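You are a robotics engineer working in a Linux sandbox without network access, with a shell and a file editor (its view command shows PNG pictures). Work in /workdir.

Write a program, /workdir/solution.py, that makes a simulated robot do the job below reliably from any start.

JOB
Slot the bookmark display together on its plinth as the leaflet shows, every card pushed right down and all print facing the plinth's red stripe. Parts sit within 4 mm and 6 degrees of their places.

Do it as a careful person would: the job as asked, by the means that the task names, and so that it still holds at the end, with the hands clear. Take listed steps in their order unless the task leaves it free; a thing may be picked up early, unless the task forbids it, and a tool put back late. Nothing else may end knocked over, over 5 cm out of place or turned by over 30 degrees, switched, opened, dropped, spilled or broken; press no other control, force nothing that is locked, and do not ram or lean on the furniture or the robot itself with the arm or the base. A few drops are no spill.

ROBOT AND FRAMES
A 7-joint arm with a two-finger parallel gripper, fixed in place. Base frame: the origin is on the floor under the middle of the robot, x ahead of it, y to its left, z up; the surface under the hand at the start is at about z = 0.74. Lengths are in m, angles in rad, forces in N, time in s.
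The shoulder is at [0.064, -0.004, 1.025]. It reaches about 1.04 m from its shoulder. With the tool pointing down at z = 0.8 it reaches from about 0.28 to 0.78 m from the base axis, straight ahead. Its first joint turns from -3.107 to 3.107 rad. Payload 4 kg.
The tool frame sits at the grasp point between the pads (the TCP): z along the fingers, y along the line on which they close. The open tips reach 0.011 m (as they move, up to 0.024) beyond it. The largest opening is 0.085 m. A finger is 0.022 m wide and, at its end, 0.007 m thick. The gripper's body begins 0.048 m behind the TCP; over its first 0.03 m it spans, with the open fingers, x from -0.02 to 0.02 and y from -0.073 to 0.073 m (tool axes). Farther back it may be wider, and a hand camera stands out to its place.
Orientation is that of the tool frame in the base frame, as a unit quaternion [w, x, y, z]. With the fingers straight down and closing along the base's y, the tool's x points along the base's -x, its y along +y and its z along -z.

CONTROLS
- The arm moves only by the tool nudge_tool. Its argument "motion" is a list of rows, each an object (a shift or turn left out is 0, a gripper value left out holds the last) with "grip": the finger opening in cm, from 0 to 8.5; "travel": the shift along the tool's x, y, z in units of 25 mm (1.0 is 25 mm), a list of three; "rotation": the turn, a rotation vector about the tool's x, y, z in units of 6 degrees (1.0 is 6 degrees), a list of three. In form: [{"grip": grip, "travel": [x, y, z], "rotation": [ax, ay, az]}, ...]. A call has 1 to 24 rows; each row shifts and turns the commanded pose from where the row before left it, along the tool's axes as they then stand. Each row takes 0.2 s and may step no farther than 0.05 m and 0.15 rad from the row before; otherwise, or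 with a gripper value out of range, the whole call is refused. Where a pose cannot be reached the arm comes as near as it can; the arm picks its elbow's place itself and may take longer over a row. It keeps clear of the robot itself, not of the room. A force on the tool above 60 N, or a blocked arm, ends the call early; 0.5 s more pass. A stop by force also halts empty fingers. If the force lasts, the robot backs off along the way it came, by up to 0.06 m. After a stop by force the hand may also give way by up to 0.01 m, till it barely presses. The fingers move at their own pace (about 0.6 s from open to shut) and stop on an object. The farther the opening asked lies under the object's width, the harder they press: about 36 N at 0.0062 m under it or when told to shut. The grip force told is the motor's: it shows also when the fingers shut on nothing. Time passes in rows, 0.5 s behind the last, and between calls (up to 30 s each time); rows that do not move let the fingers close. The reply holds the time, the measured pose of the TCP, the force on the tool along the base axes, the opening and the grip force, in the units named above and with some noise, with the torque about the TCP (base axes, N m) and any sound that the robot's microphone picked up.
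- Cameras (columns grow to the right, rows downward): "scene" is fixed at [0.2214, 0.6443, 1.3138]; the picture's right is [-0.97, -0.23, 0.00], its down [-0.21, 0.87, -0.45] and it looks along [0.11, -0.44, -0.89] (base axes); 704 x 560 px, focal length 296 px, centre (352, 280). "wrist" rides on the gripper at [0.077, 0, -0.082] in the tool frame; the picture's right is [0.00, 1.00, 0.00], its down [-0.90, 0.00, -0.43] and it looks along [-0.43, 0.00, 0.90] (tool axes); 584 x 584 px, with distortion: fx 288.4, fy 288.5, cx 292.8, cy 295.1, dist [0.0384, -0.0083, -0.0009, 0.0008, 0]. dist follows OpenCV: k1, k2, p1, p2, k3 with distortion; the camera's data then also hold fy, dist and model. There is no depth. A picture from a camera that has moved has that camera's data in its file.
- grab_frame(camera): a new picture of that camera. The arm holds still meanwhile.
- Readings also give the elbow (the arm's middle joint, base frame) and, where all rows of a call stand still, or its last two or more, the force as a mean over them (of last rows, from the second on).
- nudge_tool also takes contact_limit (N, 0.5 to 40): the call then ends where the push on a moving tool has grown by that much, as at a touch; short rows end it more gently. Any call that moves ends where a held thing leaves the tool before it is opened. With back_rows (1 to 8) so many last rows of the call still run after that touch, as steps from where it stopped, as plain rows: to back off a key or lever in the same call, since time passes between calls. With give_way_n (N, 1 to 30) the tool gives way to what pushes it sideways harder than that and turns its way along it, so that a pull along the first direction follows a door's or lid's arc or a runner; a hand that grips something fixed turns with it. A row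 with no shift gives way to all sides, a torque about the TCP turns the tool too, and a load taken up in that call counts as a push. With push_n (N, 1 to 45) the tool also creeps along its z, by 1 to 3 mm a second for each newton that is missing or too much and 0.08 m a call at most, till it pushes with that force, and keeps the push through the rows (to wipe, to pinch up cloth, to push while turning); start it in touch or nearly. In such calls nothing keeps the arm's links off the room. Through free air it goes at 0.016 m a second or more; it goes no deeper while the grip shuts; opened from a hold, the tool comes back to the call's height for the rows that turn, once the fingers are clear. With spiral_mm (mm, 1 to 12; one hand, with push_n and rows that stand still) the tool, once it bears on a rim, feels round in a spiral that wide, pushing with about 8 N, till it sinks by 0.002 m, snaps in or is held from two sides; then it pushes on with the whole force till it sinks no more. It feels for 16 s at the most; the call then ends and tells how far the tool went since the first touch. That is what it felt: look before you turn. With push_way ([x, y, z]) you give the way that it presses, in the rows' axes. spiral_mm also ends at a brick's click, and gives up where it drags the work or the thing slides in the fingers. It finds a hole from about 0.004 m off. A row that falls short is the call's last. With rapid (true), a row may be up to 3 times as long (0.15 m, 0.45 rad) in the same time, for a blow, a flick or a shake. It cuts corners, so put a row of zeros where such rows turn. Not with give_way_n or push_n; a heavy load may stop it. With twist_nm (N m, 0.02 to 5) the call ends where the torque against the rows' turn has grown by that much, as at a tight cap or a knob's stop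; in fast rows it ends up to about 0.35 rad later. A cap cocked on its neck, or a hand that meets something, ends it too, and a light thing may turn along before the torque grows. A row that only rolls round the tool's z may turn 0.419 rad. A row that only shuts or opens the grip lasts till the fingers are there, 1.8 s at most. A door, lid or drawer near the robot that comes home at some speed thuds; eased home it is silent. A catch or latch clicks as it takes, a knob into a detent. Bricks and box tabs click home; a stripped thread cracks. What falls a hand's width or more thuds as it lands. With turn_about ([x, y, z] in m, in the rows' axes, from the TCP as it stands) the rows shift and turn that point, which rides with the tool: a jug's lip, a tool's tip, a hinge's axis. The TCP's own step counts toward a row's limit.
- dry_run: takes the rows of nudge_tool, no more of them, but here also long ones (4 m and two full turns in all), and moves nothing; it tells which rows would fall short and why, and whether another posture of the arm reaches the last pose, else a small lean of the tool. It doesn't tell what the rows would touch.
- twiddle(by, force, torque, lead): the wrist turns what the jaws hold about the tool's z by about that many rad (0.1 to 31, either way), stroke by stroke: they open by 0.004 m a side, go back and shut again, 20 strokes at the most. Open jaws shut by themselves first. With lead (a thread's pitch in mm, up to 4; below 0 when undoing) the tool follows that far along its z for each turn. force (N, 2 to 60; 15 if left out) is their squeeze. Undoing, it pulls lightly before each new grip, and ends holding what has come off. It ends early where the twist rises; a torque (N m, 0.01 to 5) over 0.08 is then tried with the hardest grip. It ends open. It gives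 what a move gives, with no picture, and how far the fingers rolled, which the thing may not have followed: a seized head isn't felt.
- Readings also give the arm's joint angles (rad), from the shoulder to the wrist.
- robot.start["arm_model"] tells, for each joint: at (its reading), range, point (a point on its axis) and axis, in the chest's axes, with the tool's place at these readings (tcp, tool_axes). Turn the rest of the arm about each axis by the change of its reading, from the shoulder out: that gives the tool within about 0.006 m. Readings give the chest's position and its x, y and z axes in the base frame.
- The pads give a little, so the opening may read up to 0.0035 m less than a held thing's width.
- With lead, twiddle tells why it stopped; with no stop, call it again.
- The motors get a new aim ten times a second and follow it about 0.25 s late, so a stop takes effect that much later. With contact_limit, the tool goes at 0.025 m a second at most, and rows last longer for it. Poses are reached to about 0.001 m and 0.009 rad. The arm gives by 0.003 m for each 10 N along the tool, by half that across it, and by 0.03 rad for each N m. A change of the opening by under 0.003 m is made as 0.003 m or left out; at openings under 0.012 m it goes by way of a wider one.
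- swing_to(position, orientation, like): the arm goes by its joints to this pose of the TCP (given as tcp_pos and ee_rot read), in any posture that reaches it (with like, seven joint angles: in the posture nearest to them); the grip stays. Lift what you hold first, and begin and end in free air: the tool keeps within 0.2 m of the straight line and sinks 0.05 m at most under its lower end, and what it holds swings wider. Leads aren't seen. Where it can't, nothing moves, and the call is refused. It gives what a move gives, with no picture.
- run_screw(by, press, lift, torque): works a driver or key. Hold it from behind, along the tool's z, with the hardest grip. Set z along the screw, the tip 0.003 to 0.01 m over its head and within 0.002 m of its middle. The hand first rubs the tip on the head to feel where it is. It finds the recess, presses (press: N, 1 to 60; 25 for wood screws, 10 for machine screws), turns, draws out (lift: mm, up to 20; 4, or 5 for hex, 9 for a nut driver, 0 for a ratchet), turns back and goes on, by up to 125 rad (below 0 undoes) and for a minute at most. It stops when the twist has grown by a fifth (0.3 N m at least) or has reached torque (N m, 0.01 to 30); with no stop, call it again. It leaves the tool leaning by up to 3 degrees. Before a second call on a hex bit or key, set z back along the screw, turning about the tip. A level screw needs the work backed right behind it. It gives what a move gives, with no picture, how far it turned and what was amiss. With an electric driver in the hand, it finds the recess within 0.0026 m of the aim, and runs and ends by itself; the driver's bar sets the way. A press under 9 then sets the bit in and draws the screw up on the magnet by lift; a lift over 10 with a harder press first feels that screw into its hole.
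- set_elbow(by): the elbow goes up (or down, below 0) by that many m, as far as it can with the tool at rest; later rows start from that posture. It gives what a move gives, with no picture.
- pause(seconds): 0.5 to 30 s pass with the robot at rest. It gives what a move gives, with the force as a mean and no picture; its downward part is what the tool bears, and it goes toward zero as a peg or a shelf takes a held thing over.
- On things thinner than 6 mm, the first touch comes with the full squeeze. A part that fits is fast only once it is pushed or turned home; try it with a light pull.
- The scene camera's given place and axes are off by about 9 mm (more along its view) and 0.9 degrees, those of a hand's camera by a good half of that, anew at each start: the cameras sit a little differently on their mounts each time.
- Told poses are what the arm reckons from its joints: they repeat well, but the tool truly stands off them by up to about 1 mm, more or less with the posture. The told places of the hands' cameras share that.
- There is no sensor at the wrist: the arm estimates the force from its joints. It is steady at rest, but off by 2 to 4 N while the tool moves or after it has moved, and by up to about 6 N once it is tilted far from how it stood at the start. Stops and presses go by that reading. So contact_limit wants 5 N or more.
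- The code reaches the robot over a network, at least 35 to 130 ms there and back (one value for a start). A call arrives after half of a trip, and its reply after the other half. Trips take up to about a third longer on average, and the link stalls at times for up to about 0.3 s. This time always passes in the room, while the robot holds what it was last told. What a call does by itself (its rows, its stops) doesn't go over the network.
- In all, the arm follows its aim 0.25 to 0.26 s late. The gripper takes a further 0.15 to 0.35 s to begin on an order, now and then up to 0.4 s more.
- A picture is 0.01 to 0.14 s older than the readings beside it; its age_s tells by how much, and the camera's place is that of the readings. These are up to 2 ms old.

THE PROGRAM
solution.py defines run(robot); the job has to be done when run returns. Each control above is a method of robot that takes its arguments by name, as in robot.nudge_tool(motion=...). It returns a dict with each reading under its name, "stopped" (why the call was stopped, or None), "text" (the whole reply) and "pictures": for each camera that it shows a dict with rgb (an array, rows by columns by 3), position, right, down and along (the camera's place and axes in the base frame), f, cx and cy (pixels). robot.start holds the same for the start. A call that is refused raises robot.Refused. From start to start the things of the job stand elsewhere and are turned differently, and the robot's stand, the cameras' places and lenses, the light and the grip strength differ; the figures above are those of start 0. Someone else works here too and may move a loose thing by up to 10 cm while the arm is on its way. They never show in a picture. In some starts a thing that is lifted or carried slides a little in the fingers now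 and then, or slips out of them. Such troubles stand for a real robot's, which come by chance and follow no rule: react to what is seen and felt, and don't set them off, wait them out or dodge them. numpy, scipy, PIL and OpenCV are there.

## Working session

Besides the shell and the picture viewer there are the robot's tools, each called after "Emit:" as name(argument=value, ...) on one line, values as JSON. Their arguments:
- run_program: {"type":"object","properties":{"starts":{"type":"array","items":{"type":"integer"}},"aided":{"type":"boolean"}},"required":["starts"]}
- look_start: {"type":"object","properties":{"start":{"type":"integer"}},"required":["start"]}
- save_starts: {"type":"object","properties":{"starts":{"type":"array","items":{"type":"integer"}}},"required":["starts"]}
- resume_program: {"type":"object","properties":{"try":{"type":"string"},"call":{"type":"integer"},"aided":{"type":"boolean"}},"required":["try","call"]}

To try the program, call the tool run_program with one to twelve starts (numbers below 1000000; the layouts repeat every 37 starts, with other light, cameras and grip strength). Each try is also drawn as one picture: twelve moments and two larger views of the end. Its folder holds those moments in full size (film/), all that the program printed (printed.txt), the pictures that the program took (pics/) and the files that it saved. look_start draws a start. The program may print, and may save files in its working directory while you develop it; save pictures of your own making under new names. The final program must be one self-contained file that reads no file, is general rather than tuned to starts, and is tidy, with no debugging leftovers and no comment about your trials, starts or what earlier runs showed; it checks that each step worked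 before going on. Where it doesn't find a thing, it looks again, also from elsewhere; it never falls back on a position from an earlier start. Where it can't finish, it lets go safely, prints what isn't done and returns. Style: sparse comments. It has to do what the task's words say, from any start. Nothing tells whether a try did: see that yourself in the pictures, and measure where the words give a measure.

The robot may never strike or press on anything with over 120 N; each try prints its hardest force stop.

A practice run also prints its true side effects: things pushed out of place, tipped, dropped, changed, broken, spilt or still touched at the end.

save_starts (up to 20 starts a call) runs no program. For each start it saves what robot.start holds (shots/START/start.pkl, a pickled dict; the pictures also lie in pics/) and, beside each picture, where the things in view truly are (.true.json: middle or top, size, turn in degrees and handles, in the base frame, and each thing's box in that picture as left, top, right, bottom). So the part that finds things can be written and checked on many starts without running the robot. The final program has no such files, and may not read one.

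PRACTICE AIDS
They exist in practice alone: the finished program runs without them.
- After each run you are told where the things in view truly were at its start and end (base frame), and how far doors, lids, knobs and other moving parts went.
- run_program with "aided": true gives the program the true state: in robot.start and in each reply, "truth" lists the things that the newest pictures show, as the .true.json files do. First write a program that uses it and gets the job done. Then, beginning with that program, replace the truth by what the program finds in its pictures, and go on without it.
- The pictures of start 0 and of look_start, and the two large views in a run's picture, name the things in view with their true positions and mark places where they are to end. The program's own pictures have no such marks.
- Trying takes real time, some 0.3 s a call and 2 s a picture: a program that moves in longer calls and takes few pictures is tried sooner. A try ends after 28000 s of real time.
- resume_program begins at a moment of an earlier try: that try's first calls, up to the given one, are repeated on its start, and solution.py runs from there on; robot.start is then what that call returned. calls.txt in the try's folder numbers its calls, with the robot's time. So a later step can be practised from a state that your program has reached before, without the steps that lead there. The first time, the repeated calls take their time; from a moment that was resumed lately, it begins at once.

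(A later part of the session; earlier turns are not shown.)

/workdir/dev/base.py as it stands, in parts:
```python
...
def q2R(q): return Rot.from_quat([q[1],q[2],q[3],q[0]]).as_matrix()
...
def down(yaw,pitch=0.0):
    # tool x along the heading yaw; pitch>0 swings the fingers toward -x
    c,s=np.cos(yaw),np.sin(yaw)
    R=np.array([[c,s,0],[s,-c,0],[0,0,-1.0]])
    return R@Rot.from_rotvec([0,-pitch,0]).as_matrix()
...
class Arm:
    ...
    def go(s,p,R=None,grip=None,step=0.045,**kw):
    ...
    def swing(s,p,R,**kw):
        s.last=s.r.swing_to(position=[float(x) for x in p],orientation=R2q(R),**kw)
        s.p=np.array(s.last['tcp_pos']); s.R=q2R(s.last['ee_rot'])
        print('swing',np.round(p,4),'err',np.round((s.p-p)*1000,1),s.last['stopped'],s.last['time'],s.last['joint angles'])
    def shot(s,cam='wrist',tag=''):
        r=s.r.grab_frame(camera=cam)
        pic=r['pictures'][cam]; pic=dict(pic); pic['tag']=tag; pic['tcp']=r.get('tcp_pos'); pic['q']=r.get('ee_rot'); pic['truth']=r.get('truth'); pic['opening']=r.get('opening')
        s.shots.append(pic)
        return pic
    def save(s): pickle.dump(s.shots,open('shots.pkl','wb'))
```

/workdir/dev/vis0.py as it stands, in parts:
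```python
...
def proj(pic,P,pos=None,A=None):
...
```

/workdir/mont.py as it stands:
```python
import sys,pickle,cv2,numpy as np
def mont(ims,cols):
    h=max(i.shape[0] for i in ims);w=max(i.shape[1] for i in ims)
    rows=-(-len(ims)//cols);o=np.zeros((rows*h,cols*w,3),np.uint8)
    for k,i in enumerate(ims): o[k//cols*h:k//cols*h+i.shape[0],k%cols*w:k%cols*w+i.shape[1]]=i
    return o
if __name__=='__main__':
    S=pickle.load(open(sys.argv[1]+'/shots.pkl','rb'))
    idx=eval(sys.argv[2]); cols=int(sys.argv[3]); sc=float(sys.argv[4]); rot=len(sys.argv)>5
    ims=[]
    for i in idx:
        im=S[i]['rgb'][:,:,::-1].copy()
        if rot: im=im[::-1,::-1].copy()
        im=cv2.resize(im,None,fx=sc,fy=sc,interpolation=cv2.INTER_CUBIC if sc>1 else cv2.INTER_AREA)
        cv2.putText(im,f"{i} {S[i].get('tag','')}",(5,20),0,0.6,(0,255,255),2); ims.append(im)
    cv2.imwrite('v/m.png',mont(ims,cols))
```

View /workdir/v/a.png

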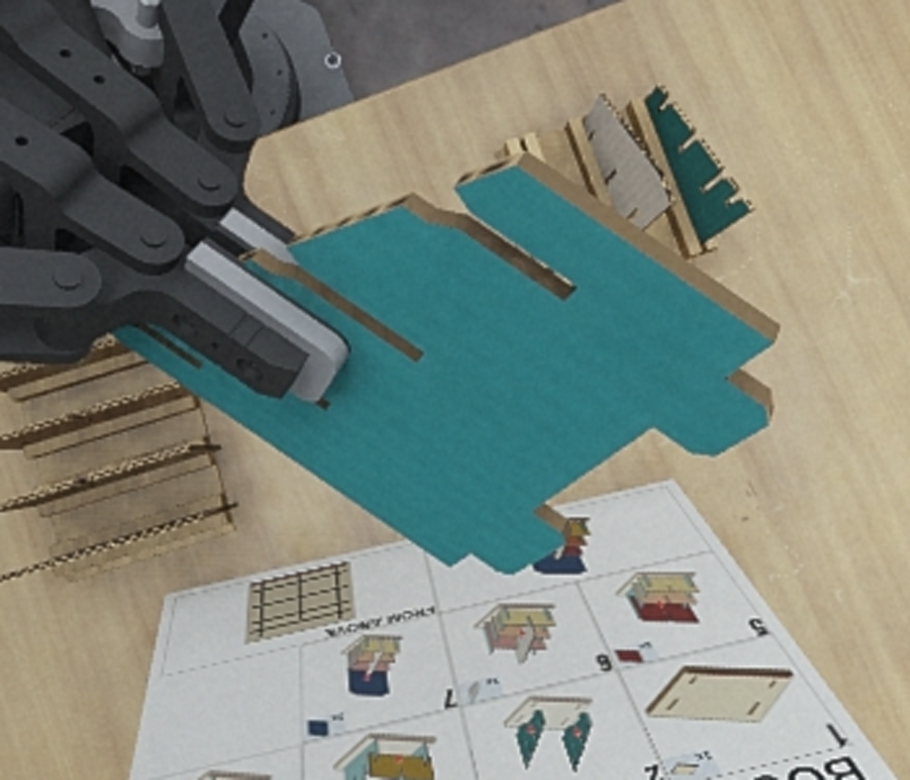

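View /workdir/v/m.png

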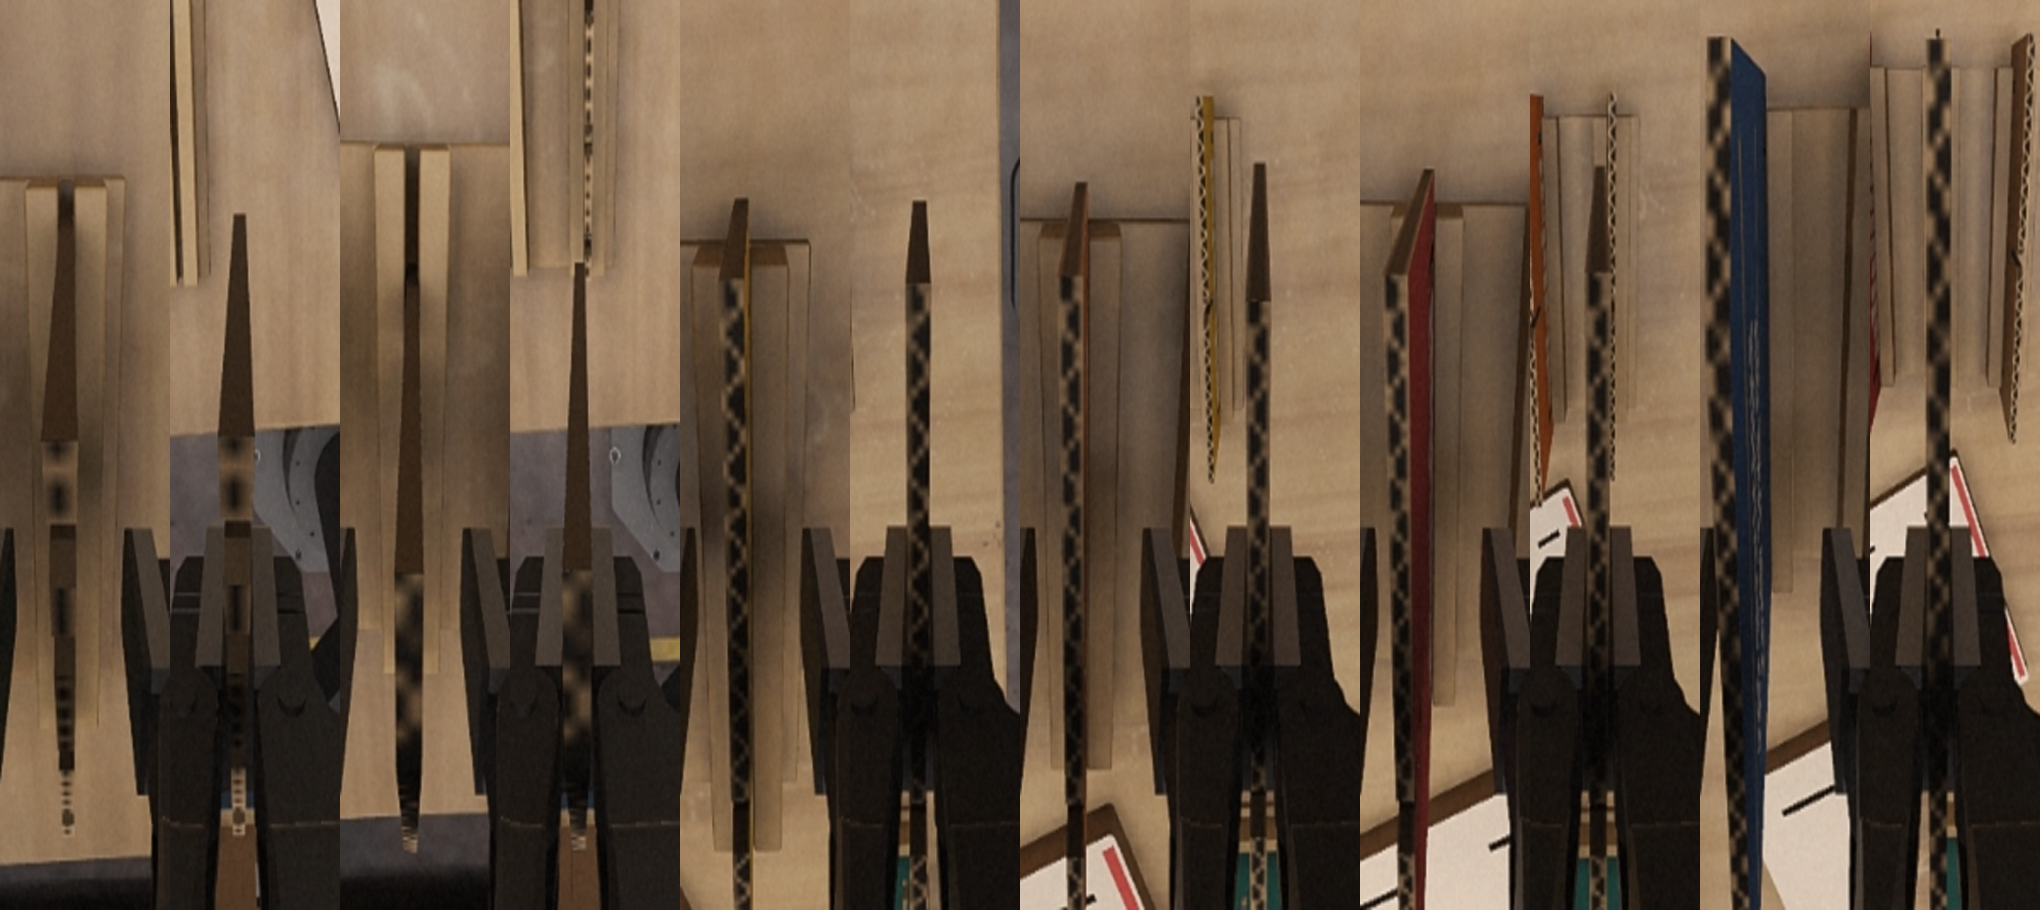

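```bash
cd /workdir; python3 - <<'E'
import sys; sys.path.insert(0,'dev')
from base import *
np.set_printoptions(precision=4,suppress=True,linewidth=200)
for i in range(0,12):
    s=pickle.load(open(f'shots/{i}/start.pkl','rb'))
    R=q2R(s['ee_rot']);p=s['pictures']['wrist']
    print(i,R.T@(p['position']-np.array(s['tcp_pos'])),R.T@p['right'],R.T@p['along'],p['f'],p['cx'],p['cy'],p['dist'],p['rgb'].mean((0,1)), s['pictures']['scene']['rgb'].mean((0,1)))
ims=[]
for i in range(0,12):
    s=pickle.load(open(f'shots/{i}/start.pkl','rb'))
    im=s['pictures']['wrist']['rgb'][:,:,::-1].copy(); ims.append(cv2.resize(im,None,fx=0.8,fy=0.8,interpolation=cv2.INTER_AREA))
from mont import mont
cv2.imwrite('v/m.png',mont(ims,4))
E
```

```text
0 [ 0.0764 -0.0004 -0.0796] [-0.0006  1.      0.    ] [-0.431  -0.0003  0.9024] 288.4 292.8 295.1 [ 0.0384 -0.0083 -0.0009  0.0008  0.    ] [102.7128  92.1536  78.4499] [104.1131  99.1938  90.9986]
1 [ 0.0763 -0.0004 -0.0793] [-0.0004  1.     -0.0014] [-0.4298  0.001   0.903 ] 288.4 292.8 295.1 [ 0.0384 -0.0083 -0.0009  0.0008  0.    ] [95.9846 81.12   68.1589] [126.0579 120.0281 109.39  ]
2 [ 0.0763 -0.0004 -0.0794] [ 0.0015  1.     -0.0009] [-0.4304  0.0014  0.9027] 288.4 292.8 295.1 [ 0.0384 -0.0083 -0.0009  0.0008  0.    ] [98.3968 93.0935 85.4715] [107.3096  94.16    81.7405]
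3 [ 0.0761 -0.0002 -0.0794] [-0.0024  1.     -0.0004] [-0.4303 -0.0006  0.9028] 288.4 292.8 295.1 [ 0.0384 -0.0083 -0.0009  0.0008  0.    ] [96.2693 87.7645 75.6258] [105.8024 103.699   93.7884]
4 [ 0.0765 -0.0005 -0.0795] [-0.0001  1.     -0.0006] [-0.4295  0.0004  0.9031] 288.4 292.8 295.1 [ 0.0384 -0.0083 -0.0009  0.0008  0.    ] [139.1188 124.9078 108.3357] [122.175  112.9425  99.2145]
5 [ 0.0763 -0.0002 -0.0794] [0.0003 1.     0.0004] [-0.4308 -0.0003  0.9024] 288.4 292.8 295.1 [ 0.0384 -0.0083 -0.0009  0.0008  0.    ] [126.2888 118.3629  98.636 ] [106.8473 101.0536  87.8343]
6 [ 0.0765 -0.0004 -0.0792] [-0.0009  1.      0.0012] [-0.4301 -0.0015  0.9028] 288.4 292.8 295.1 [ 0.0384 -0.0083 -0.0009  0.0008  0.    ] [120.6878 111.569   96.1922] [125.3466 121.4978 110.5558]
7 [ 0.0764 -0.0003 -0.0795] [-0.0005  1.     -0.0004] [-0.4318  0.      0.902 ] 288.4 292.8 295.1 [ 0.0384 -0.0083 -0.0009  0.0008  0.    ] [106.0198  92.6482  79.0527] [123.4313 110.4411  93.207 ]
8 [ 0.0765 -0.0003 -0.0794] [-0.0004  1.     -0.0002] [-0.4314 -0.0001  0.9022] 288.4 292.8 295.1 [ 0.0384 -0.0083 -0.0009  0.0008  0.    ] [101.0681  95.2197  84.7044] [106.3174  98.3251  85.7916]
9 [ 0.0767 -0.0005 -0.0791] [ 0.0002  1.     -0.0003] [-0.43    0.0003  0.9029] 288.4 292.8 295.1 [ 0.0384 -0.0083 -0.0009  0.0008  0.    ] [110.6482 105.0926  95.1677] [100.3399  94.2872  86.8477]
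10 [ 0.0766 -0.0003 -0.0795] [-0.0015  1.     -0.0002] [-0.4295 -0.0005  0.9031] 288.4 292.8 295.1 [ 0.0384 -0.0083 -0.0009  0.0008  0.    ] [93.9084 88.1515 80.1166] [117.2378 107.0065  94.3697]
11 [ 0.0765 -0.0003 -0.0794] [ 0.0004  1.     -0.0016] [-0.4317  0.0017  0.902 ] 288.4 292.8 295.1 [ 0.0384 -0.0083 -0.0009  0.0008  0.    ] [96.0474 92.3487 82.9964] [98.2585 91.4242 82.1188]
```

View /workdir/v/m.png

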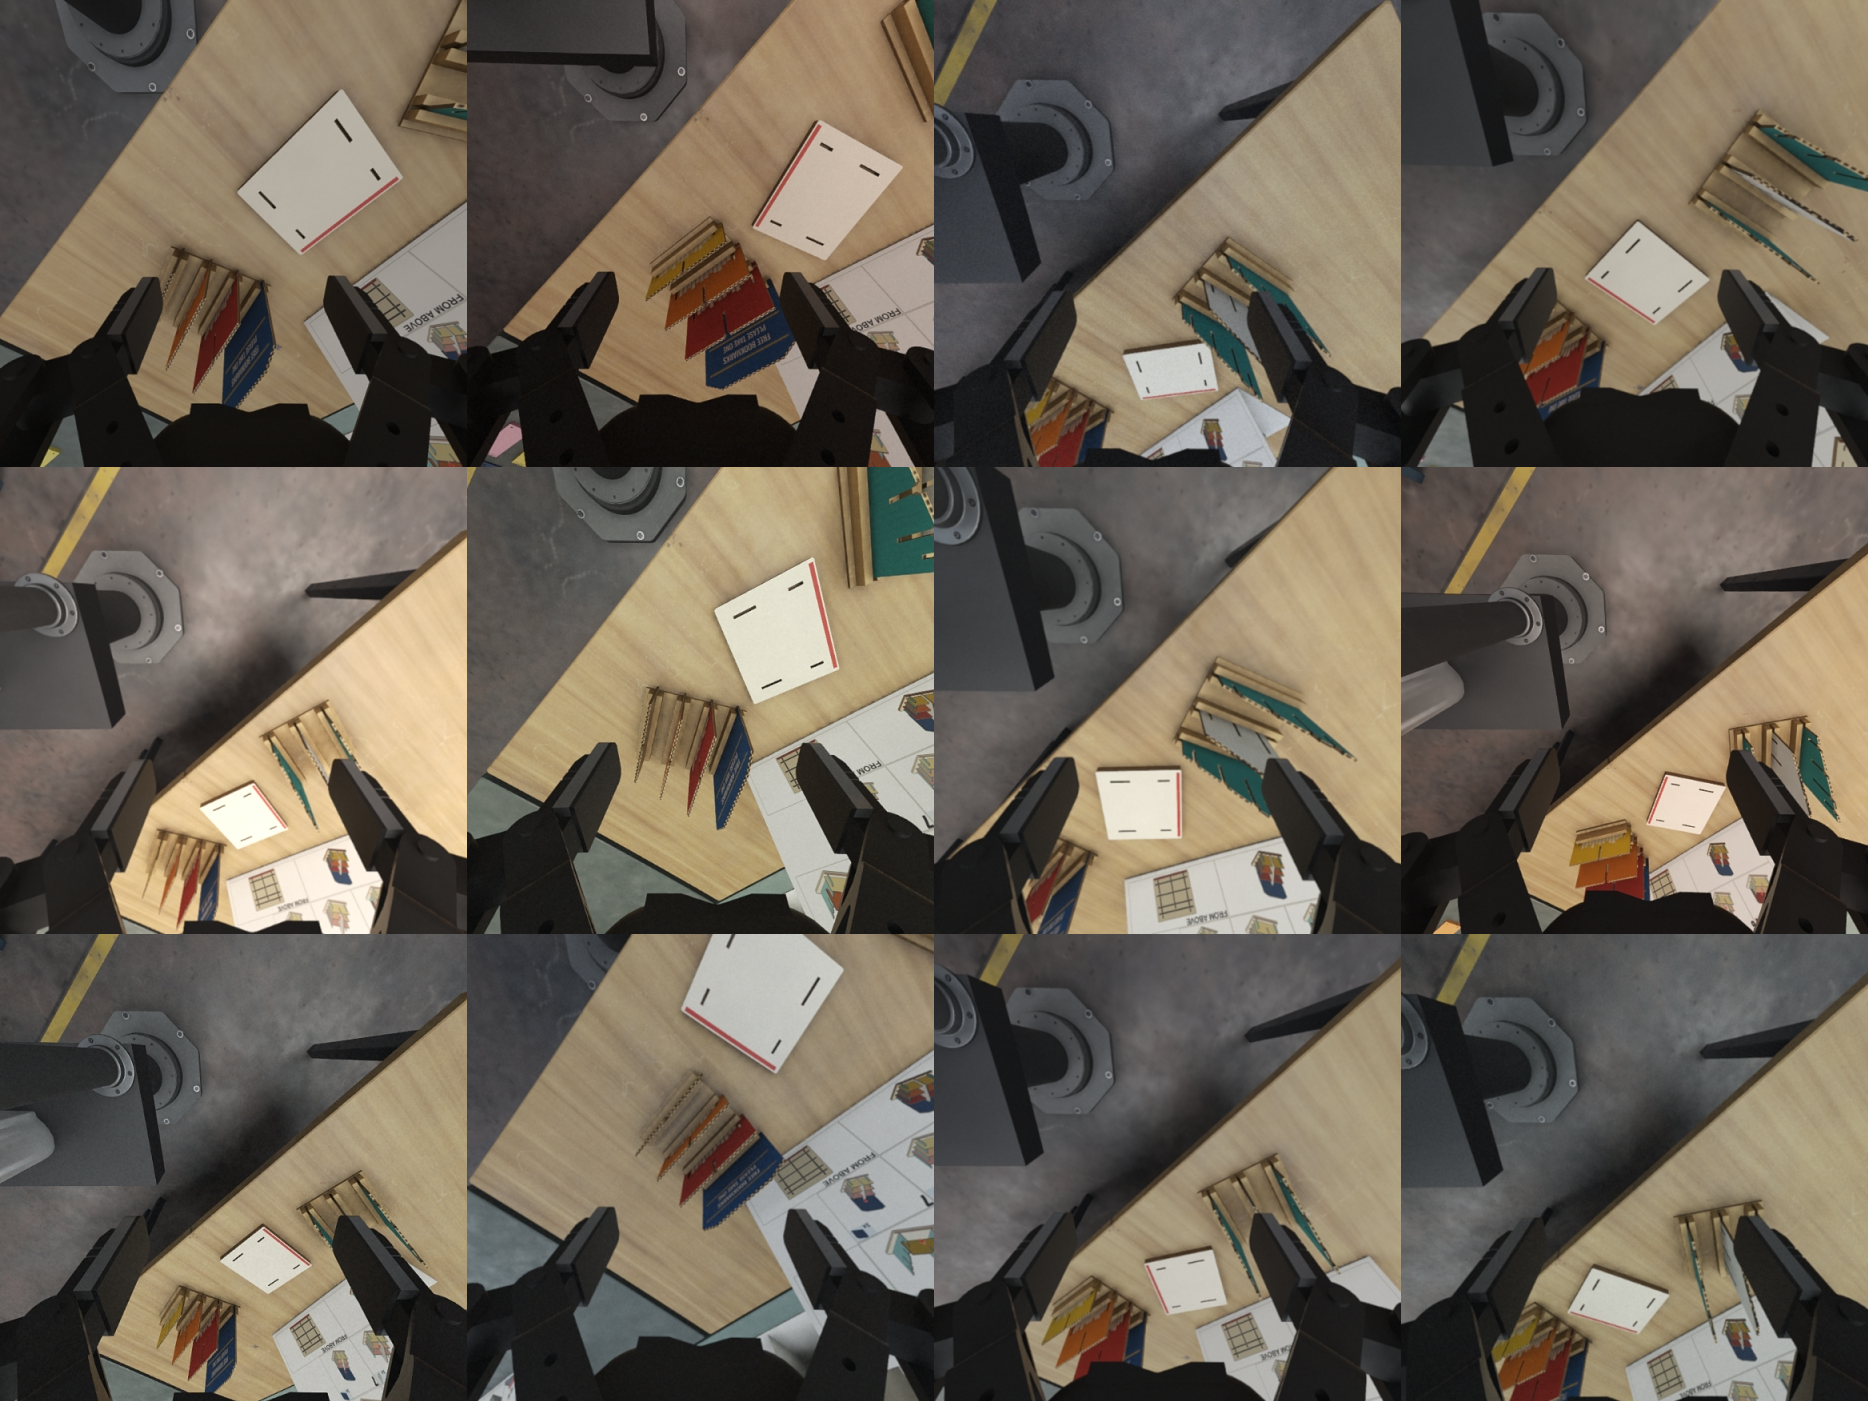

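```bash
cd /workdir; cat > dev/cal0.py <<'E'
import sys; sys.path.insert(0,'dev')
from vis0 import *
import pickle
from scipy.optimize import least_squares
from scipy.spatial.transform import Rotation as Rot
np.set_printoptions(precision=3,suppress=True,linewidth=200)
def rectedges(x0,x1,y0,y1,sign,inset,gid,step=0.002):
    out=[]
    for k,(a,b,n) in enumerate([((x0,y0),(x1,y0),(0,-1)),((x1,y0),(x1,y1),(1,0)),((x1,y1),(x0,y1),(0,1)),((x0,y1),(x0,y0),(-1,0))]):
        a=np.array(a);b=np.array(b);L=np.linalg.norm(b-a);t=(b-a)/L
        m=max(1,int((L-2*inset)/step))
        for s in inset+(np.arange(m)+.5)*(L-2*inset)/m:
            out.append([*(a+t*s),0,*t,0,sign*n[0],sign*n[1],0,gid*4+k])
    return out
E_=rectedges(-.085,.085,-.072,.072,1,.005,0)+rectedges(-.081,.081,-.070,-.064,-1,.002,1)
g=2
for x in(-.062,.062):
    for y0,y1 in((-.0523,-.0317),(.0157,.0503)):
        E_+=rectedges(x-.0022,x+.0022,y0,y1,-1,.0015,g);g+=1
E_=np.array(E_)
def cam(pic,d):
    A=np.array([pic['right'],pic['down'],pic['along']]);U,_,V=np.linalg.svd(A);A=U@V
    return dict(pos=np.array(pic['position'])+d[:3]@A,A=Rot.from_rotvec(d[3:6]).as_matrix().T@A)
def world(P,q):
    c,s=np.cos(q[2]),np.sin(q[2]);return P@np.array([[c,s,0],[-s,c,0],[0,0,1]])+[q[0],q[1],q[3]]
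def measure(pic,d,q,r):
    c=cam(pic,d);uv=proj(pic,world(E_[:,:3],q),**c);t=proj(pic,world(E_[:,:3]+E_[:,3:6]*1e-4,q),**c)-uv;o=proj(pic,world(E_[:,:3]+E_[:,6:9]*1e-4,q),**c)-uv
    t/=np.linalg.norm(t,axis=1)[:,None];n=t[:,::-1]*[1,-1];n*=np.sign((n*o).sum(1))[:,None]
    s=np.arange(-r-2,r+2.01,.25);im=pic['rgb'][:,:,2].astype(np.float32)
    pr=0
    for k in(-1,0,1):
        X=(uv[:,None]+s[None,:,None]*n[:,None]+k*t[:,None]).astype(np.float32);pr=pr+cv2.remap(im,X[...,0],X[...,1],cv2.INTER_CUBIC)/3
    from scipy.ndimage import gaussian_filter1d
    g=-gaussian_filter1d(pr,2.5,axis=1,order=1)*4
    i=g[:,8:-8].argmax(1)+8;k=np.arange(len(i));a,b,cc=g[k,i-1],g[k,i],g[k,i+1]
    off=s[i]+.25*.5*(a-cc)/np.minimum(a-2*b+cc,-1e-6)
    ok=(b>12)&(b>=a)&(b>=cc)&(uv.min(1)>5)&(uv.max(1)<578)&(pr[k,i-6]>120)&((uv[:,1]<335)|((abs(uv[:,0]-300)<100)&(uv[:,1]<490)))
    return k[ok],(uv+off[:,None]*n)[ok],n[ok]
if __name__=='__main__':
    S=pickle.load(open(sys.argv[1]+'/shots.pkl','rb')); S=[S[i] for i in eval(sys.argv[2])]
    x=np.r_[np.zeros(6),eval(sys.argv[3]),0.752]
    for r in(12,8,4,2,1.5):
        M=[measure(p,x[:6],x[6:],r) for p in S]
        def res(x,sp=False):
            o=[((proj(p,world(E_[k,:3],x[6:]),**cam(p,x[:6]))-m)*n).sum(1) for p,(k,m,n) in zip(S,M)]
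            return o if sp else np.concatenate(o)
        x=least_squares(res,x,loss='cauchy',f_scale=r/4,x_scale=1e-3).x
        print(r,x[:3]*1000,np.degrees(x[3:6]),x[6:8]*1000,np.degrees(x[8]),x[9]*1000,np.median(abs(res(x))))
    acc={}
    for p,(k,m,n),e in zip(S,M,res(x,True)):
        f=lambda q:((proj(p,world(E_[k,:3],q),**cam(p,x[:6]))-m)*n).sum(1)
        q=least_squares(f,x[6:],loss='cauchy',f_scale=.3,x_scale=1e-3).x
        print(len(k),np.median(abs(e)).round(3),np.median(abs(f(q))).round(3),(q-x[6:])*[1000,1000,57.3,1000])
        c=cam(p,x[:6]);sc=((proj(p,world(E_[k,:3]+E_[k,6:9]*1e-4,q),**c)-proj(p,world(E_[k,:3],q),**c))*n).sum(1)*10
        for g,v in zip(E_[k,9],-f(q)/sc): acc.setdefault(int(g),[]).append(v)
    print(np.array([np.median(acc.get(g,[np.nan])) for g in range(24)]).reshape(6,4))
E
python3 dev/cal0.py runs/005_start0 "[0,1,2,3,4,6,7,8,9,10,11,12]" "(0.407,0.468,np.radians(134))"
```

```text
12 [-2.272  0.533 -5.153] [-0.403 -0.563  0.556] [407.028 468.227] 134.34226952538143 751.0043098024864 0.3627583302878402
8 [-2.426  1.181 -5.157] [-0.324 -0.559  0.553] [407.31  468.345] 134.35089416485812 751.1003488520021 0.2876271649466096
4 [-2.551  1.63  -5.284] [-0.283 -0.544  0.577] [407.52  468.493] 134.3323847670394 751.4735675708745 0.25040629367142087
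2 [-2.776  1.801 -5.179] [-0.265 -0.516  0.576] [407.67  468.473] 134.33593830861014 751.514467844602 0.23083301055957486
1.5 [-2.86   1.778 -5.101] [-0.266 -0.507  0.575] [407.701 468.438] 134.34037004197123 751.4691781431577 0.21780620645691645
552 0.191 0.116 [-0.126 -0.265 -0.028  0.314]
498 0.244 0.1 [-0.1    0.004 -0.011 -0.364]
445 0.173 0.091 [ 0.092  0.048 -0.02   0.113]
223 0.173 0.079 [ 0.833 -0.97  -0.013  1.222]
477 0.22 0.117 [ 0.403 -1.098 -0.021  0.66 ]
194 0.139 0.081 [-0.262 -0.093  0.073  0.632]
289 0.21 0.131 [ 0.118 -0.287 -0.024  0.456]
535 0.424 0.115 [-0.824  0.66   0.033 -0.172]
337 0.554 0.108 [0.298 0.397 0.029 0.466]
535 0.166 0.105 [-0.28  -0.044  0.004  0.349]
397 0.206 0.116 [-0.712  0.403 -0.003  0.761]
355 0.246 0.129 [-0.342  0.451 -0.002  0.389]
[[ 0.248  0.019  0.009  0.002]
 [ 0.442  1.303  0.033  1.258]
 [ 0.268  0.092 -0.077  0.282]
 [ 0.093  0.113  0.175  0.182]
 [ 0.324  0.287  0.038  0.062]
 [ 0.169  0.306  0.138  0.095]]
```

```bash
cd /workdir; cat > dev/e4.py <<'E'
def run(robot):
    np.set_printoptions(precision=2,suppress=True,linewidth=200)
    a=Arm(robot)
    P=np.array([0.407,0.468,0.752]); head=np.radians(44)
    R=down(head); p=P+[0,0,0.10]-R[:,0]*0.03
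    a.swing(p+[0,0,0.1],R,like=[0.9,0.7,0,1.2,0,1.24,0]); a.go(p,R)
    def cp():
        pic=a.shot(); return np.array(pic['position']),np.array([pic['right'],pic['down'],pic['along']]).T
    p0,A0=cp()
    def mv(t=(0,0,0),r=(0,0,0),n=1,z=0,**k):
        rows=[{'travel':[x/25/n for x in t],'rotation':[x/6/n for x in r]}]*n+[{}]*z
        o=robot.nudge_tool(motion=rows,**k); p1,A1=cp()
        print(t,r,n,z,'| tcp',R.T@(np.array(o['tcp_pos'])-p)*1000,'| cam',R.T@(p1-p0)*1000,R.T@np.degrees(Rot.from_matrix(A1@A0.T).as_rotvec()),o['wrist_force'],o['time'])
    mv();mv();mv(z=5)
    for k in range(5): mv((0,.2,0))
    for k in range(6): mv((0,-.2,0))
    mv((0,1,0));mv((0,-1,0));mv((0,1,0),z=4);mv((0,-1,0),z=4)
    for k in range(4): mv(r=(0,0,.1))
    for k in range(5): mv(r=(0,0,-.1))
    for k in range(3): mv(r=(.1,0,0))
    for k in range(3): mv(r=(-.1,0,0))
    for k in range(4): mv((0,0,5))
    mv((0,0,-20),n=4);mv((0,0,20),n=4);mv((0,0,-20),n=1);mv((0,0,20),n=10,contact_limit=6)
    a.save()
E
cat dev/base.py dev/e4.py > solution.py
```

```text
(no output)
```

Emit:
run_program(starts=[0], aided=true)

```text
start 0: the program ran to its end; ended at 48 s after 85 calls; force stops 0; side effects: none; picture: runs/008_start0/film.png
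truly, at the start (base frame, m): display plinth middle [0.407, 0.468, 0.746], turned 134.0 degrees; yellow tier card middle [0.576, 0.238, 0.781], turned -26.0 degrees; orange tier card middle [0.597, 0.282, 0.793], turned -26.0 degrees; red tier card middle [0.618, 0.325, 0.804], turned -26.0 degrees; header card middle [0.639, 0.368, 0.818], turned -26.0 degrees; side card middle [0.334, 0.633, 0.809], turned -13.0 degrees; side card middle [0.226, 0.658, 0.809], turned -13.0 degrees; divider card middle [0.278, 0.635, 0.813], turned -13.0 degrees; grooved card holder middle [0.608, 0.303, 0.753], turned -26.0 degrees; grooved card holder middle [0.28, 0.645, 0.753], turned 77.0 degrees; bookmark display leaflet middle [0.572, 0.691, 0.873], turned -41.0 degrees
truly, at the end (base frame, m): display plinth middle [0.407, 0.468, 0.746], turned 134.0 degrees; orange tier card middle [0.597, 0.282, 0.793], turned -26.0 degrees; red tier card middle [0.618, 0.325, 0.804], turned -26.0 degrees; header card middle [0.639, 0.368, 0.818], turned -26.0 degrees; side card middle [0.334, 0.633, 0.809], turned -13.0 degrees; side card middle [0.226, 0.658, 0.809], turned -13.0 degrees; divider card middle [0.278, 0.635, 0.813], turned -13.0 degrees; grooved card holder middle [0.28, 0.645, 0.753], turned 77.0 degrees; grooved card holder middle [0.608, 0.303, 0.753], turned -26.0 degrees; bookmark display leaflet middle [0.572, 0.691, 0.873], turned -41.0 degrees
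 (0, 0, 0.1) 1 0 | tcp [-0.2  -0.39 -0.6 ] | cam [-0.34  0.64 -0.4 ] [-0.01  0.06  0.51] [1.1, 0.7, 0.3] 28.8
(0, 0, 0) (0, 0, 0.1) 1 0 | tcp [-0.2  -0.39 -0.6 ] | cam [-0.34  0.64 -0.4 ] [-0.01  0.05  0.51] [1.0, 0.7, 0.3] 29.6
(0, 0, 0) (0, 0, -0.1) 1 0 | tcp [-0.2  -0.39 -0.6 ] | cam [-0.34  0.64 -0.4 ] [-0.01  0.06  0.51] [0.9, 0.5, 0.3] 30.4
(0, 0, 0) (0, 0, -0.1) 1 0 | tcp [-0.2  -0.39 -0.6 ] | cam [-0.34  0.64 -0.4 ] [-0.01  0.06  0.51] [1.0, 0.7, 0.3] 31.2
(0, 0, 0) (0, 0, -0.1) 1 0 | tcp [-0.2  -0.39 -0.6 ] | cam [-0.34  0.64 -0.4 ] [-0.01  0.05  0.51] [0.9, 0.6, 0.2] 32.0
(0, 0, 0) (0, 0, -0.1) 1 0 | tcp [-0.2  -0.39 -0.6 ] | cam [-0.14  0.   -0.4 ] [ 0.02  0.05 -0.  ] [0.7, 0.9, 0.0] 32.8
(0, 0, 0) (0, 0, -0.1) 1 0 | tcp [-0.2  -0.39 -0.6 ] | cam [-0.21 -0.07 -0.4 ] [ 0.02  0.05 -0.  ] [0.7, 0.8, -0.1] 33.6
(0, 0, 0) (0.1, 0, 0) 1 0 | tcp [-0.2  -0.39 -0.6 ] | cam [-0.21 -0.07 -0.4 ] [ 0.02  0.05 -0.  ] [0.8, 0.8, 0.1] 34.5
(0, 0, 0) (0.1, 0, 0) 1 0 | tcp [-0.2  -0.39 -0.6 ] | cam [-0.21 -0.07 -0.4 ] [ 0.02  0.05 -0.  ] [0.8, 1.0, -0.1] 35.3
(0, 0, 0) (0.1, 0, 0) 1 0 | tcp [-0.2  -0.39 -0.6 ] | cam [-0.21 -0.07 -0.4 ] [ 0.01  0.05 -0.  ] [0.7, 0.9, 0.1] 36.1
(0, 0, 0) (-0.1, 0, 0) 1 0 | tcp [-0.2  -0.39 -0.6 ] | cam [-0.21 -0.07 -0.4 ] [ 0.02  0.05 -0.  ] [0.8, 0.8, 0.1] 36.9
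(0, 0, 0) (-0.1, 0, 0) 1 0 | tcp [-0.2  -0.39 -0.6 ] | cam [-0.21 -0.07 -0.4 ] [ 0.02  0.05 -0.  ] [0.8, 0.8, 0.0] 37.7
(0, 0, 0) (-0.1, 0, 0) 1 0 | tcp [-0.2  -0.39 -0.6 ] | cam [-0.21 -0.07 -0.4 ] [ 0.01  0.05 -0.  ] [0.7, 0.8, 0.1] 38.5
(0, 0, 5) (0, 0, 0) 1 0 | tcp [ 0.08 -0.26  4.6 ] | cam [-0.14  0.    4.9 ] [-0.    0.03 -0.01] [0.7, 0.6, 0.8] 39.3
(0, 0, 5) (0, 0, 0) 1 0 | tcp [-0.06 -0.39  9.6 ] | cam [-0.07  0.21  9.9 ] [-0.01  0.03  0.  ] [0.5, 0.4, 0.7] 40.1
(0, 0, 5) (0, 0, 0) 1 0 | tcp [ 0.22 -0.54 15.  ] | cam [ 0.    0.14 15.3 ] [-0.01  0.02 -0.02] [-0.4, 1.1, 1.2] 40.9
(0, 0, 5) (0, 0, 0) 1 0 | tcp [ 0.01 -0.47 19.9 ] | cam [-0.07 -0.07 20.1 ] [-0.    0.01 -0.02] [0.3, 0.0, 0.4] 41.7
(0, 0, -20) (0, 0, 0) 4 0 | tcp [ 0.22 -0.4  -0.7 ] | cam [-0.07  0.07 -0.5 ] [-0.01  0.11 -0.  ] [0.1, 0.1, -0.5] 43.1
(0, 0, 20) (0, 0, 0) 4 0 | tcp [ 0.   -0.61 20.2 ] | cam [-0.35 -0.06 20.5 ] [-0.02 -0.04 -0.02] [-1.0, -0.1, -0.1] 44.5
(0, 0, -20) (0, 0, 0) 1 0 | tcp [ 0.01 -0.33 -1.1 ] | cam [-0.14  0.14 -0.8 ] [ 0.    0.13 -0.02] [-0.4, 0.1, 0.2] 45.3
(0, 0, 20) (0, 0, 0) 10 0 | tcp [-0.06 -0.39 19.8 ] | cam [-0.42  0.01 20.1 ] [-0.02 -0.   -0.  ] [-0.1, -0.2, -0.1] 48.0
```

```bash
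cd /workdir; head -26 runs/008_start0/printed.txt; python3 dev/cal0.py runs/008_start0 "range(0,41,1)" "(0.407,0.468,np.radians(134))" | cut -c1-100 | sed -n '6,46p' | awk 'NR%2==0'
```

```text
swing [0.39 0.45 0.95] err [ 0.5 -0.3 -0.5] None 7.9 [0.965, 0.649, 0.054, 1.239, -0.038, 1.255, -0.141]
(0, 0, 0) (0, 0, 0) 1 0 | tcp [-0.27 -0.32 -0.7 ] | cam [-0.21  0.07 -0.3 ] [-0.01  0.04  0.01] [0.3, 0.3, 0.9] 9.9
(0, 0, 0) (0, 0, 0) 1 0 | tcp [-0.2  -0.25 -0.8 ] | cam [-0.21  0.07 -0.3 ] [-0.01  0.04  0.  ] [0.3, 0.2, 0.9] 10.7
(0, 0, 0) (0, 0, 0) 1 5 | tcp [-0.27 -0.32 -0.7 ] | cam [-0.21  0.07 -0.3 ] [-0.01  0.03  0.  ] [0.5, 0.2, 0.9] 12.5
(0, 0.2, 0) (0, 0, 0) 1 0 | tcp [-0.27 -0.32 -0.7 ] | cam [-0.28  0.   -0.3 ] [-0.01  0.03  0.  ] [0.4, 0.3, 0.7] 13.3
(0, 0.2, 0) (0, 0, 0) 1 0 | tcp [-0.27 -0.32 -0.7 ] | cam [-0.21  0.07 -0.3 ] [-0.01  0.03  0.  ] [0.3, 0.2, 0.8] 14.1
(0, 0.2, 0) (0, 0, 0) 1 0 | tcp [-0.27 -0.32 -0.7 ] | cam [-0.21  0.07 -0.3 ] [-0.01  0.04  0.  ] [0.3, 0.2, 0.8] 14.9
(0, 0.2, 0) (0, 0, 0) 1 0 | tcp [ 0.1   1.02 -0.7 ] | cam [ 0.1   1.48 -0.4 ] [-0.    0.06  0.  ] [0.2, 0.3, 0.6] 15.7
(0, 0.2, 0) (0, 0, 0) 1 0 | tcp [ 0.1   0.88 -0.6 ] | cam [ 0.02  1.27 -0.4 ] [-0.01  0.05 -0.01] [0.1, 0.2, 0.6] 16.5
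(0, -0.2, 0) (0, 0, 0) 1 0 | tcp [ 0.1   0.88 -0.6 ] | cam [ 0.09  1.34 -0.4 ] [-0.02  0.06 -0.  ] [0.2, 0.1, 0.5] 17.4
(0, -0.2, 0) (0, 0, 0) 1 0 | tcp [ 0.1   0.88 -0.6 ] | cam [ 0.02  1.27 -0.4 ] [-0.01  0.05 -0.01] [0.2, 0.1, 0.5] 18.2
(0, -0.2, 0) (0, 0, 0) 1 0 | tcp [-0.28 -0.46 -0.5 ] | cam [-0.15 -0.28 -0.3 ] [-0.02  0.04 -0.01] [1.0, 0.8, 1.0] 19.0
(0, -0.2, 0) (0, 0, 0) 1 0 | tcp [-0.27 -0.32 -0.6 ] | cam [-0.07 -0.07 -0.4 ] [-0.01  0.05  0.01] [1.1, 0.9, 0.8] 19.8
(0, -0.2, 0) (0, 0, 0) 1 0 | tcp [-0.27 -0.32 -0.5 ] | cam [-0.07 -0.07 -0.4 ] [-0.01  0.05  0.01] [1.1, 0.8, 1.0] 20.7
(0, -0.2, 0) (0, 0, 0) 1 0 | tcp [-0.27 -0.32 -0.5 ] | cam [-0.07 -0.07 -0.4 ] [-0.01  0.05  0.01] [1.1, 0.8, 0.9] 21.5
(0, 1, 0) (0, 0, 0) 1 0 | tcp [ 0.32  1.23 -0.8 ] | cam [ 0.17  1.55 -0.5 ] [0.01 0.03 0.  ] [0.4, 0.9, 0.8] 22.3
(0, -1, 0) (0, 0, 0) 1 0 | tcp [ 0.01 -0.47 -0.5 ] | cam [-0.21  0.07 -0.1 ] [-0.01  0.04 -0.02] [0.0, 0.6, 0.4] 23.1
(0, 1, 0) (0, 0, 0) 1 4 | tcp [ 0.31  0.94 -0.7 ] | cam [ 0.24  1.48 -0.4 ] [-0.03  0.04  0.  ] [0.2, 0.4, 0.3] 24.8
(0, -1, 0) (0, 0, 0) 1 4 | tcp [-0.2  -0.39 -0.7 ] | cam [-0.21  0.07 -0.3 ] [-0.    0.03 -0.  ] [0.7, 0.5, 0.3] 26.4
(0, 0, 0) (0, 0, 0.1) 1 0 | tcp [-0.2  -0.39 -0.6 ] | cam [-0.21  0.07 -0.3 ] [-0.    0.03 -0.  ] [0.6, 0.5, 0.3] 27.2
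(0, 0, 0) (0, 0, 0.1) 1 0 | tcp [-0.2  -0.39 -0.6 ] | cam [-0.21  0.07 -0.3 ] [-0.    0.03 -0.  ] [0.7, 0.5, 0.3] 28.0
(0, 0, 0) (0, 0, 0.1) 1 0 | tcp [-0.2  -0.39 -0.6 ] | cam [-0.34  0.64 -0.4 ] [-0.01  0.06  0.51] [1.1, 0.7, 0.3] 28.8
(0, 0, 0) (0, 0, 0.1) 1 0 | tcp [-0.2  -0.39 -0.6 ] | cam [-0.34  0.64 -0.4 ] [-0.01  0.05  0.51] [1.0, 0.7, 0.3] 29.6
(0, 0, 0) (0, 0, -0.1) 1 0 | tcp [-0.2  -0.39 -0.6 ] | cam [-0.34  0.64 -0.4 ] [-0.01  0.06  0.51] [0.9, 0.5, 0.3] 30.4
(0, 0, 0) (0, 0, -0.1) 1 0 | tcp [-0.2  -0.39 -0.6 ] | cam [-0.34  0.64 -0.4 ] [-0.01  0.06  0.51] [1.0, 0.7, 0.3] 31.2
(0, 0, 0) (0, 0, -0.1) 1 0 | tcp [-0.2  -0.39 -0.6 ] | cam [-0.34  0.64 -0.4 ] [-0.01  0.05  0.51] [0.9, 0.6, 0.2] 32.0
550 0.118 0.101 [ 0.054 -0.007 -0.006 -0.065]
550 0.117 0.101 [ 0.047 -0.019 -0.004 -0.052]
550 0.124 0.104 [ 0.062 -0.03  -0.003 -0.047]
550 0.102 0.099 [ 0.013 -0.03  -0.    -0.007]
550 0.102 0.099 [-0.017  0.039 -0.001  0.016]
550 0.253 0.096 [ 0.021  0.2   -0.01  -0.007]
550 0.251 0.107 [ 0.071  0.186 -0.009  0.041]
550 0.112 0.094 [ 0.004 -0.01   0.007  0.096]
550 0.173 0.103 [ 0.123  0.011 -0.007  0.052]
550 0.109 0.101 [ 0.004 -0.078  0.003 -0.025]
550 0.105 0.099 [ 0.025 -0.012 -0.009  0.031]
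550 0.1 0.096 [ 0.004 -0.024 -0.01   0.019]
550 0.105 0.097 [-0.006  0.013 -0.011  0.038]
550 0.129 0.102 [-0.107  0.047 -0.001  0.066]
550 0.145 0.103 [-0.125  0.036 -0.001  0.057]
550 0.134 0.102 [-0.111  0.043 -0.001  0.059]
550 0.14 0.102 [-0.124  0.039  0.     0.058]
543 0.327 0.097 [ 0.255 -0.044 -0.009 -0.034]
535 0.14 0.098 [-0.003  0.066  0.012  0.11 ]
535 0.116 0.103 [-0.022 -0.02   0.008  0.082]
```

```bash
cd /workdir; cat > dev/e5.py <<'E'
def run(robot):
    np.set_printoptions(precision=2,suppress=True,linewidth=200)
    a=Arm(robot)
    P=np.array([0.407,0.468,0.752]); head=np.radians(44)
    R=down(head); p=P+[0,0,0.10]-R[:,0]*0.03
    a.swing(p+[0,0,0.1],R,like=[0.9,0.7,0,1.2,0,1.24,0]); a.go(p,R)
    out=[]
    def row(t,r): return {'travel':[x/25 for x in t],'rotation':[x/6 for x in r]}
    def mv(tag,rows):
        o=robot.nudge_tool(motion=rows)
        pic=a.shot(); A=np.array([pic['right'],pic['down'],pic['along']]).T
        if not out: out.append(A)
        rv=R.T@np.degrees(Rot.from_matrix(A@out[0].T).as_rotvec())
        print(tag,'|',R.T@(np.array(o['tcp_pos'])-p)*1000,rv)
    mv('0',[{}])
    for amp,n in [(3,1),(1.5,4),(3,8)]:
        for k in range(7):
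            mv('yaw %g %d %.1f'%(amp,n,.1*(k+1)),[row((0,amp,0),(0,0,amp)),{}]+[row((0,(-amp+.2)/n,0),(0,0,(-amp+.1)/n))]*n)
        mv('back',[row((0,-1.4,0),(0,0,-.7))])
E
cat dev/base.py dev/e5.py > solution.py
```

```text
(no output)
```

Emit:
run_program(starts=[0], aided=true)

```text
start 0: the program ran to its end; ended at 52 s after 52 calls; force stops 0; side effects: none; picture: runs/009_start0/film.png
truly, at the start (base frame, m): display plinth middle [0.407, 0.468, 0.746], turned 134.0 degrees; yellow tier card middle [0.576, 0.238, 0.781], turned -26.0 degrees; orange tier card middle [0.597, 0.282, 0.793], turned -26.0 degrees; red tier card middle [0.618, 0.325, 0.804], turned -26.0 degrees; header card middle [0.639, 0.368, 0.818], turned -26.0 degrees; side card middle [0.334, 0.633, 0.809], turned -13.0 degrees; side card middle [0.226, 0.658, 0.809], turned -13.0 degrees; divider card middle [0.278, 0.635, 0.813], turned -13.0 degrees; grooved card holder middle [0.608, 0.303, 0.753], turned -26.0 degrees; grooved card holder middle [0.28, 0.645, 0.753], turned 77.0 degrees; bookmark display leaflet middle [0.572, 0.691, 0.873], turned -41.0 degrees
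truly, at the end (base frame, m): display plinth middle [0.407, 0.468, 0.746], turned 134.0 degrees; yellow tier card middle [0.576, 0.238, 0.781], turned -26.0 degrees; orange tier card middle [0.597, 0.282, 0.793], turned -26.0 degrees; red tier card middle [0.618, 0.325, 0.804], turned -26.0 degrees; header card middle [0.639, 0.368, 0.818], turned -26.0 degrees; side card middle [0.334, 0.633, 0.809], turned -13.0 degrees; side card middle [0.226, 0.658, 0.809], turned -13.0 degrees; divider card middle [0.278, 0.635, 0.813], turned -13.0 degrees; grooved card holder middle [0.28, 0.645, 0.753], turned 77.0 degrees; grooved card holder middle [0.608, 0.303, 0.753], turned -26.0 degrees; bookmark display leaflet middle [0.572, 0.691, 0.873], turned -41.0 degrees
swing [0.39 0.45 0.95] err [ 0.5 -0.3 -0.5] None 7.9 [0.965, 0.649, 0.054, 1.239, -0.038, 1.255, -0.141]
0 | [-0.27 -0.32 -0.7 ] [-0. -0.  0.]
yaw 3 1 0.1 | [ 0.59  0.37 -0.9 ] [-0.04  0.08  0.31]
yaw 3 1 0.2 | [-0.06 -0.11 -0.4 ] [-0.02  0.08  0.09]
yaw 3 1 0.3 | [ 0.01 -0.04 -0.5 ] [-0.02  0.09  0.58]
yaw 3 1 0.4 | [ 0.31  0.66 -0.5 ] [-0.03  0.11  0.59]
yaw 3 1 0.5 | [ 0.53  1.01 -0.7 ] [-0.05  0.11  0.84]
yaw 3 1 0.6 | [ 1.23  1.   -0.9 ] [-0.04  0.13  0.68]
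yaw 3 1 0.7 | [ 1.03  1.5  -0.5 ] [-0.06  0.11  0.62]
back | [ 0.93 -0.27 -0.4 ] [-0.05  0.07  0.12]
yaw 1.5 4 0.1 | [ 1.71  0.07 -0.6 ] [-0.04  0.13  0.18]
yaw 1.5 4 0.2 | [ 1.37  0.43 -0.4 ] [-0.02  0.14  0.31]
yaw 1.5 4 0.3 | [ 0.8  0.3 -0.5] [-0.03  0.16  0.62]
yaw 1.5 4 0.4 | [ 1.51  0.85 -0.7 ] [-0.02  0.16  0.73]
yaw 1.5 4 0.5 | [ 1.45  1.21 -0.5 ] [-0.    0.19  0.89]
yaw 1.5 4 0.6 | [ 0.82  1.71 -0.7 ] [0.01 0.28 0.69]
yaw 1.5 4 0.7 | [ 1.96  1.97 -0.4 ] [0.04 0.25 0.7 ]
back | [ 1.72  0.35 -0.5 ] [0.03 0.24 0.18]
yaw 3 8 0.1 | [ 1.37  0.57 -0.2 ] [0.04 0.21 0.16]
yaw 3 8 0.2 | [ 1.61  2.48 -0.2 ] [0.05 0.23 0.57]
yaw 3 8 0.3 | [ 1.83  2.68 -0.3 ] [0.05 0.16 0.64]
yaw 3 8 0.4 | [ 1.62  2.76 -0.4 ] [0.04 0.13 0.64]
yaw 3 8 0.5 | [1.84 3.53 0.1 ] [0.08 0.09 0.91]
yaw 3 8 0.6 | [ 1.15  4.39 -0.1 ] [0.06 0.07 0.88]
yaw 3 8 0.7 | [ 1.93  4.59 -0.1 ] [0.08 0.06 0.98]
back | [1.48 3.04 0.  ] [0.07 0.05 0.49]
```

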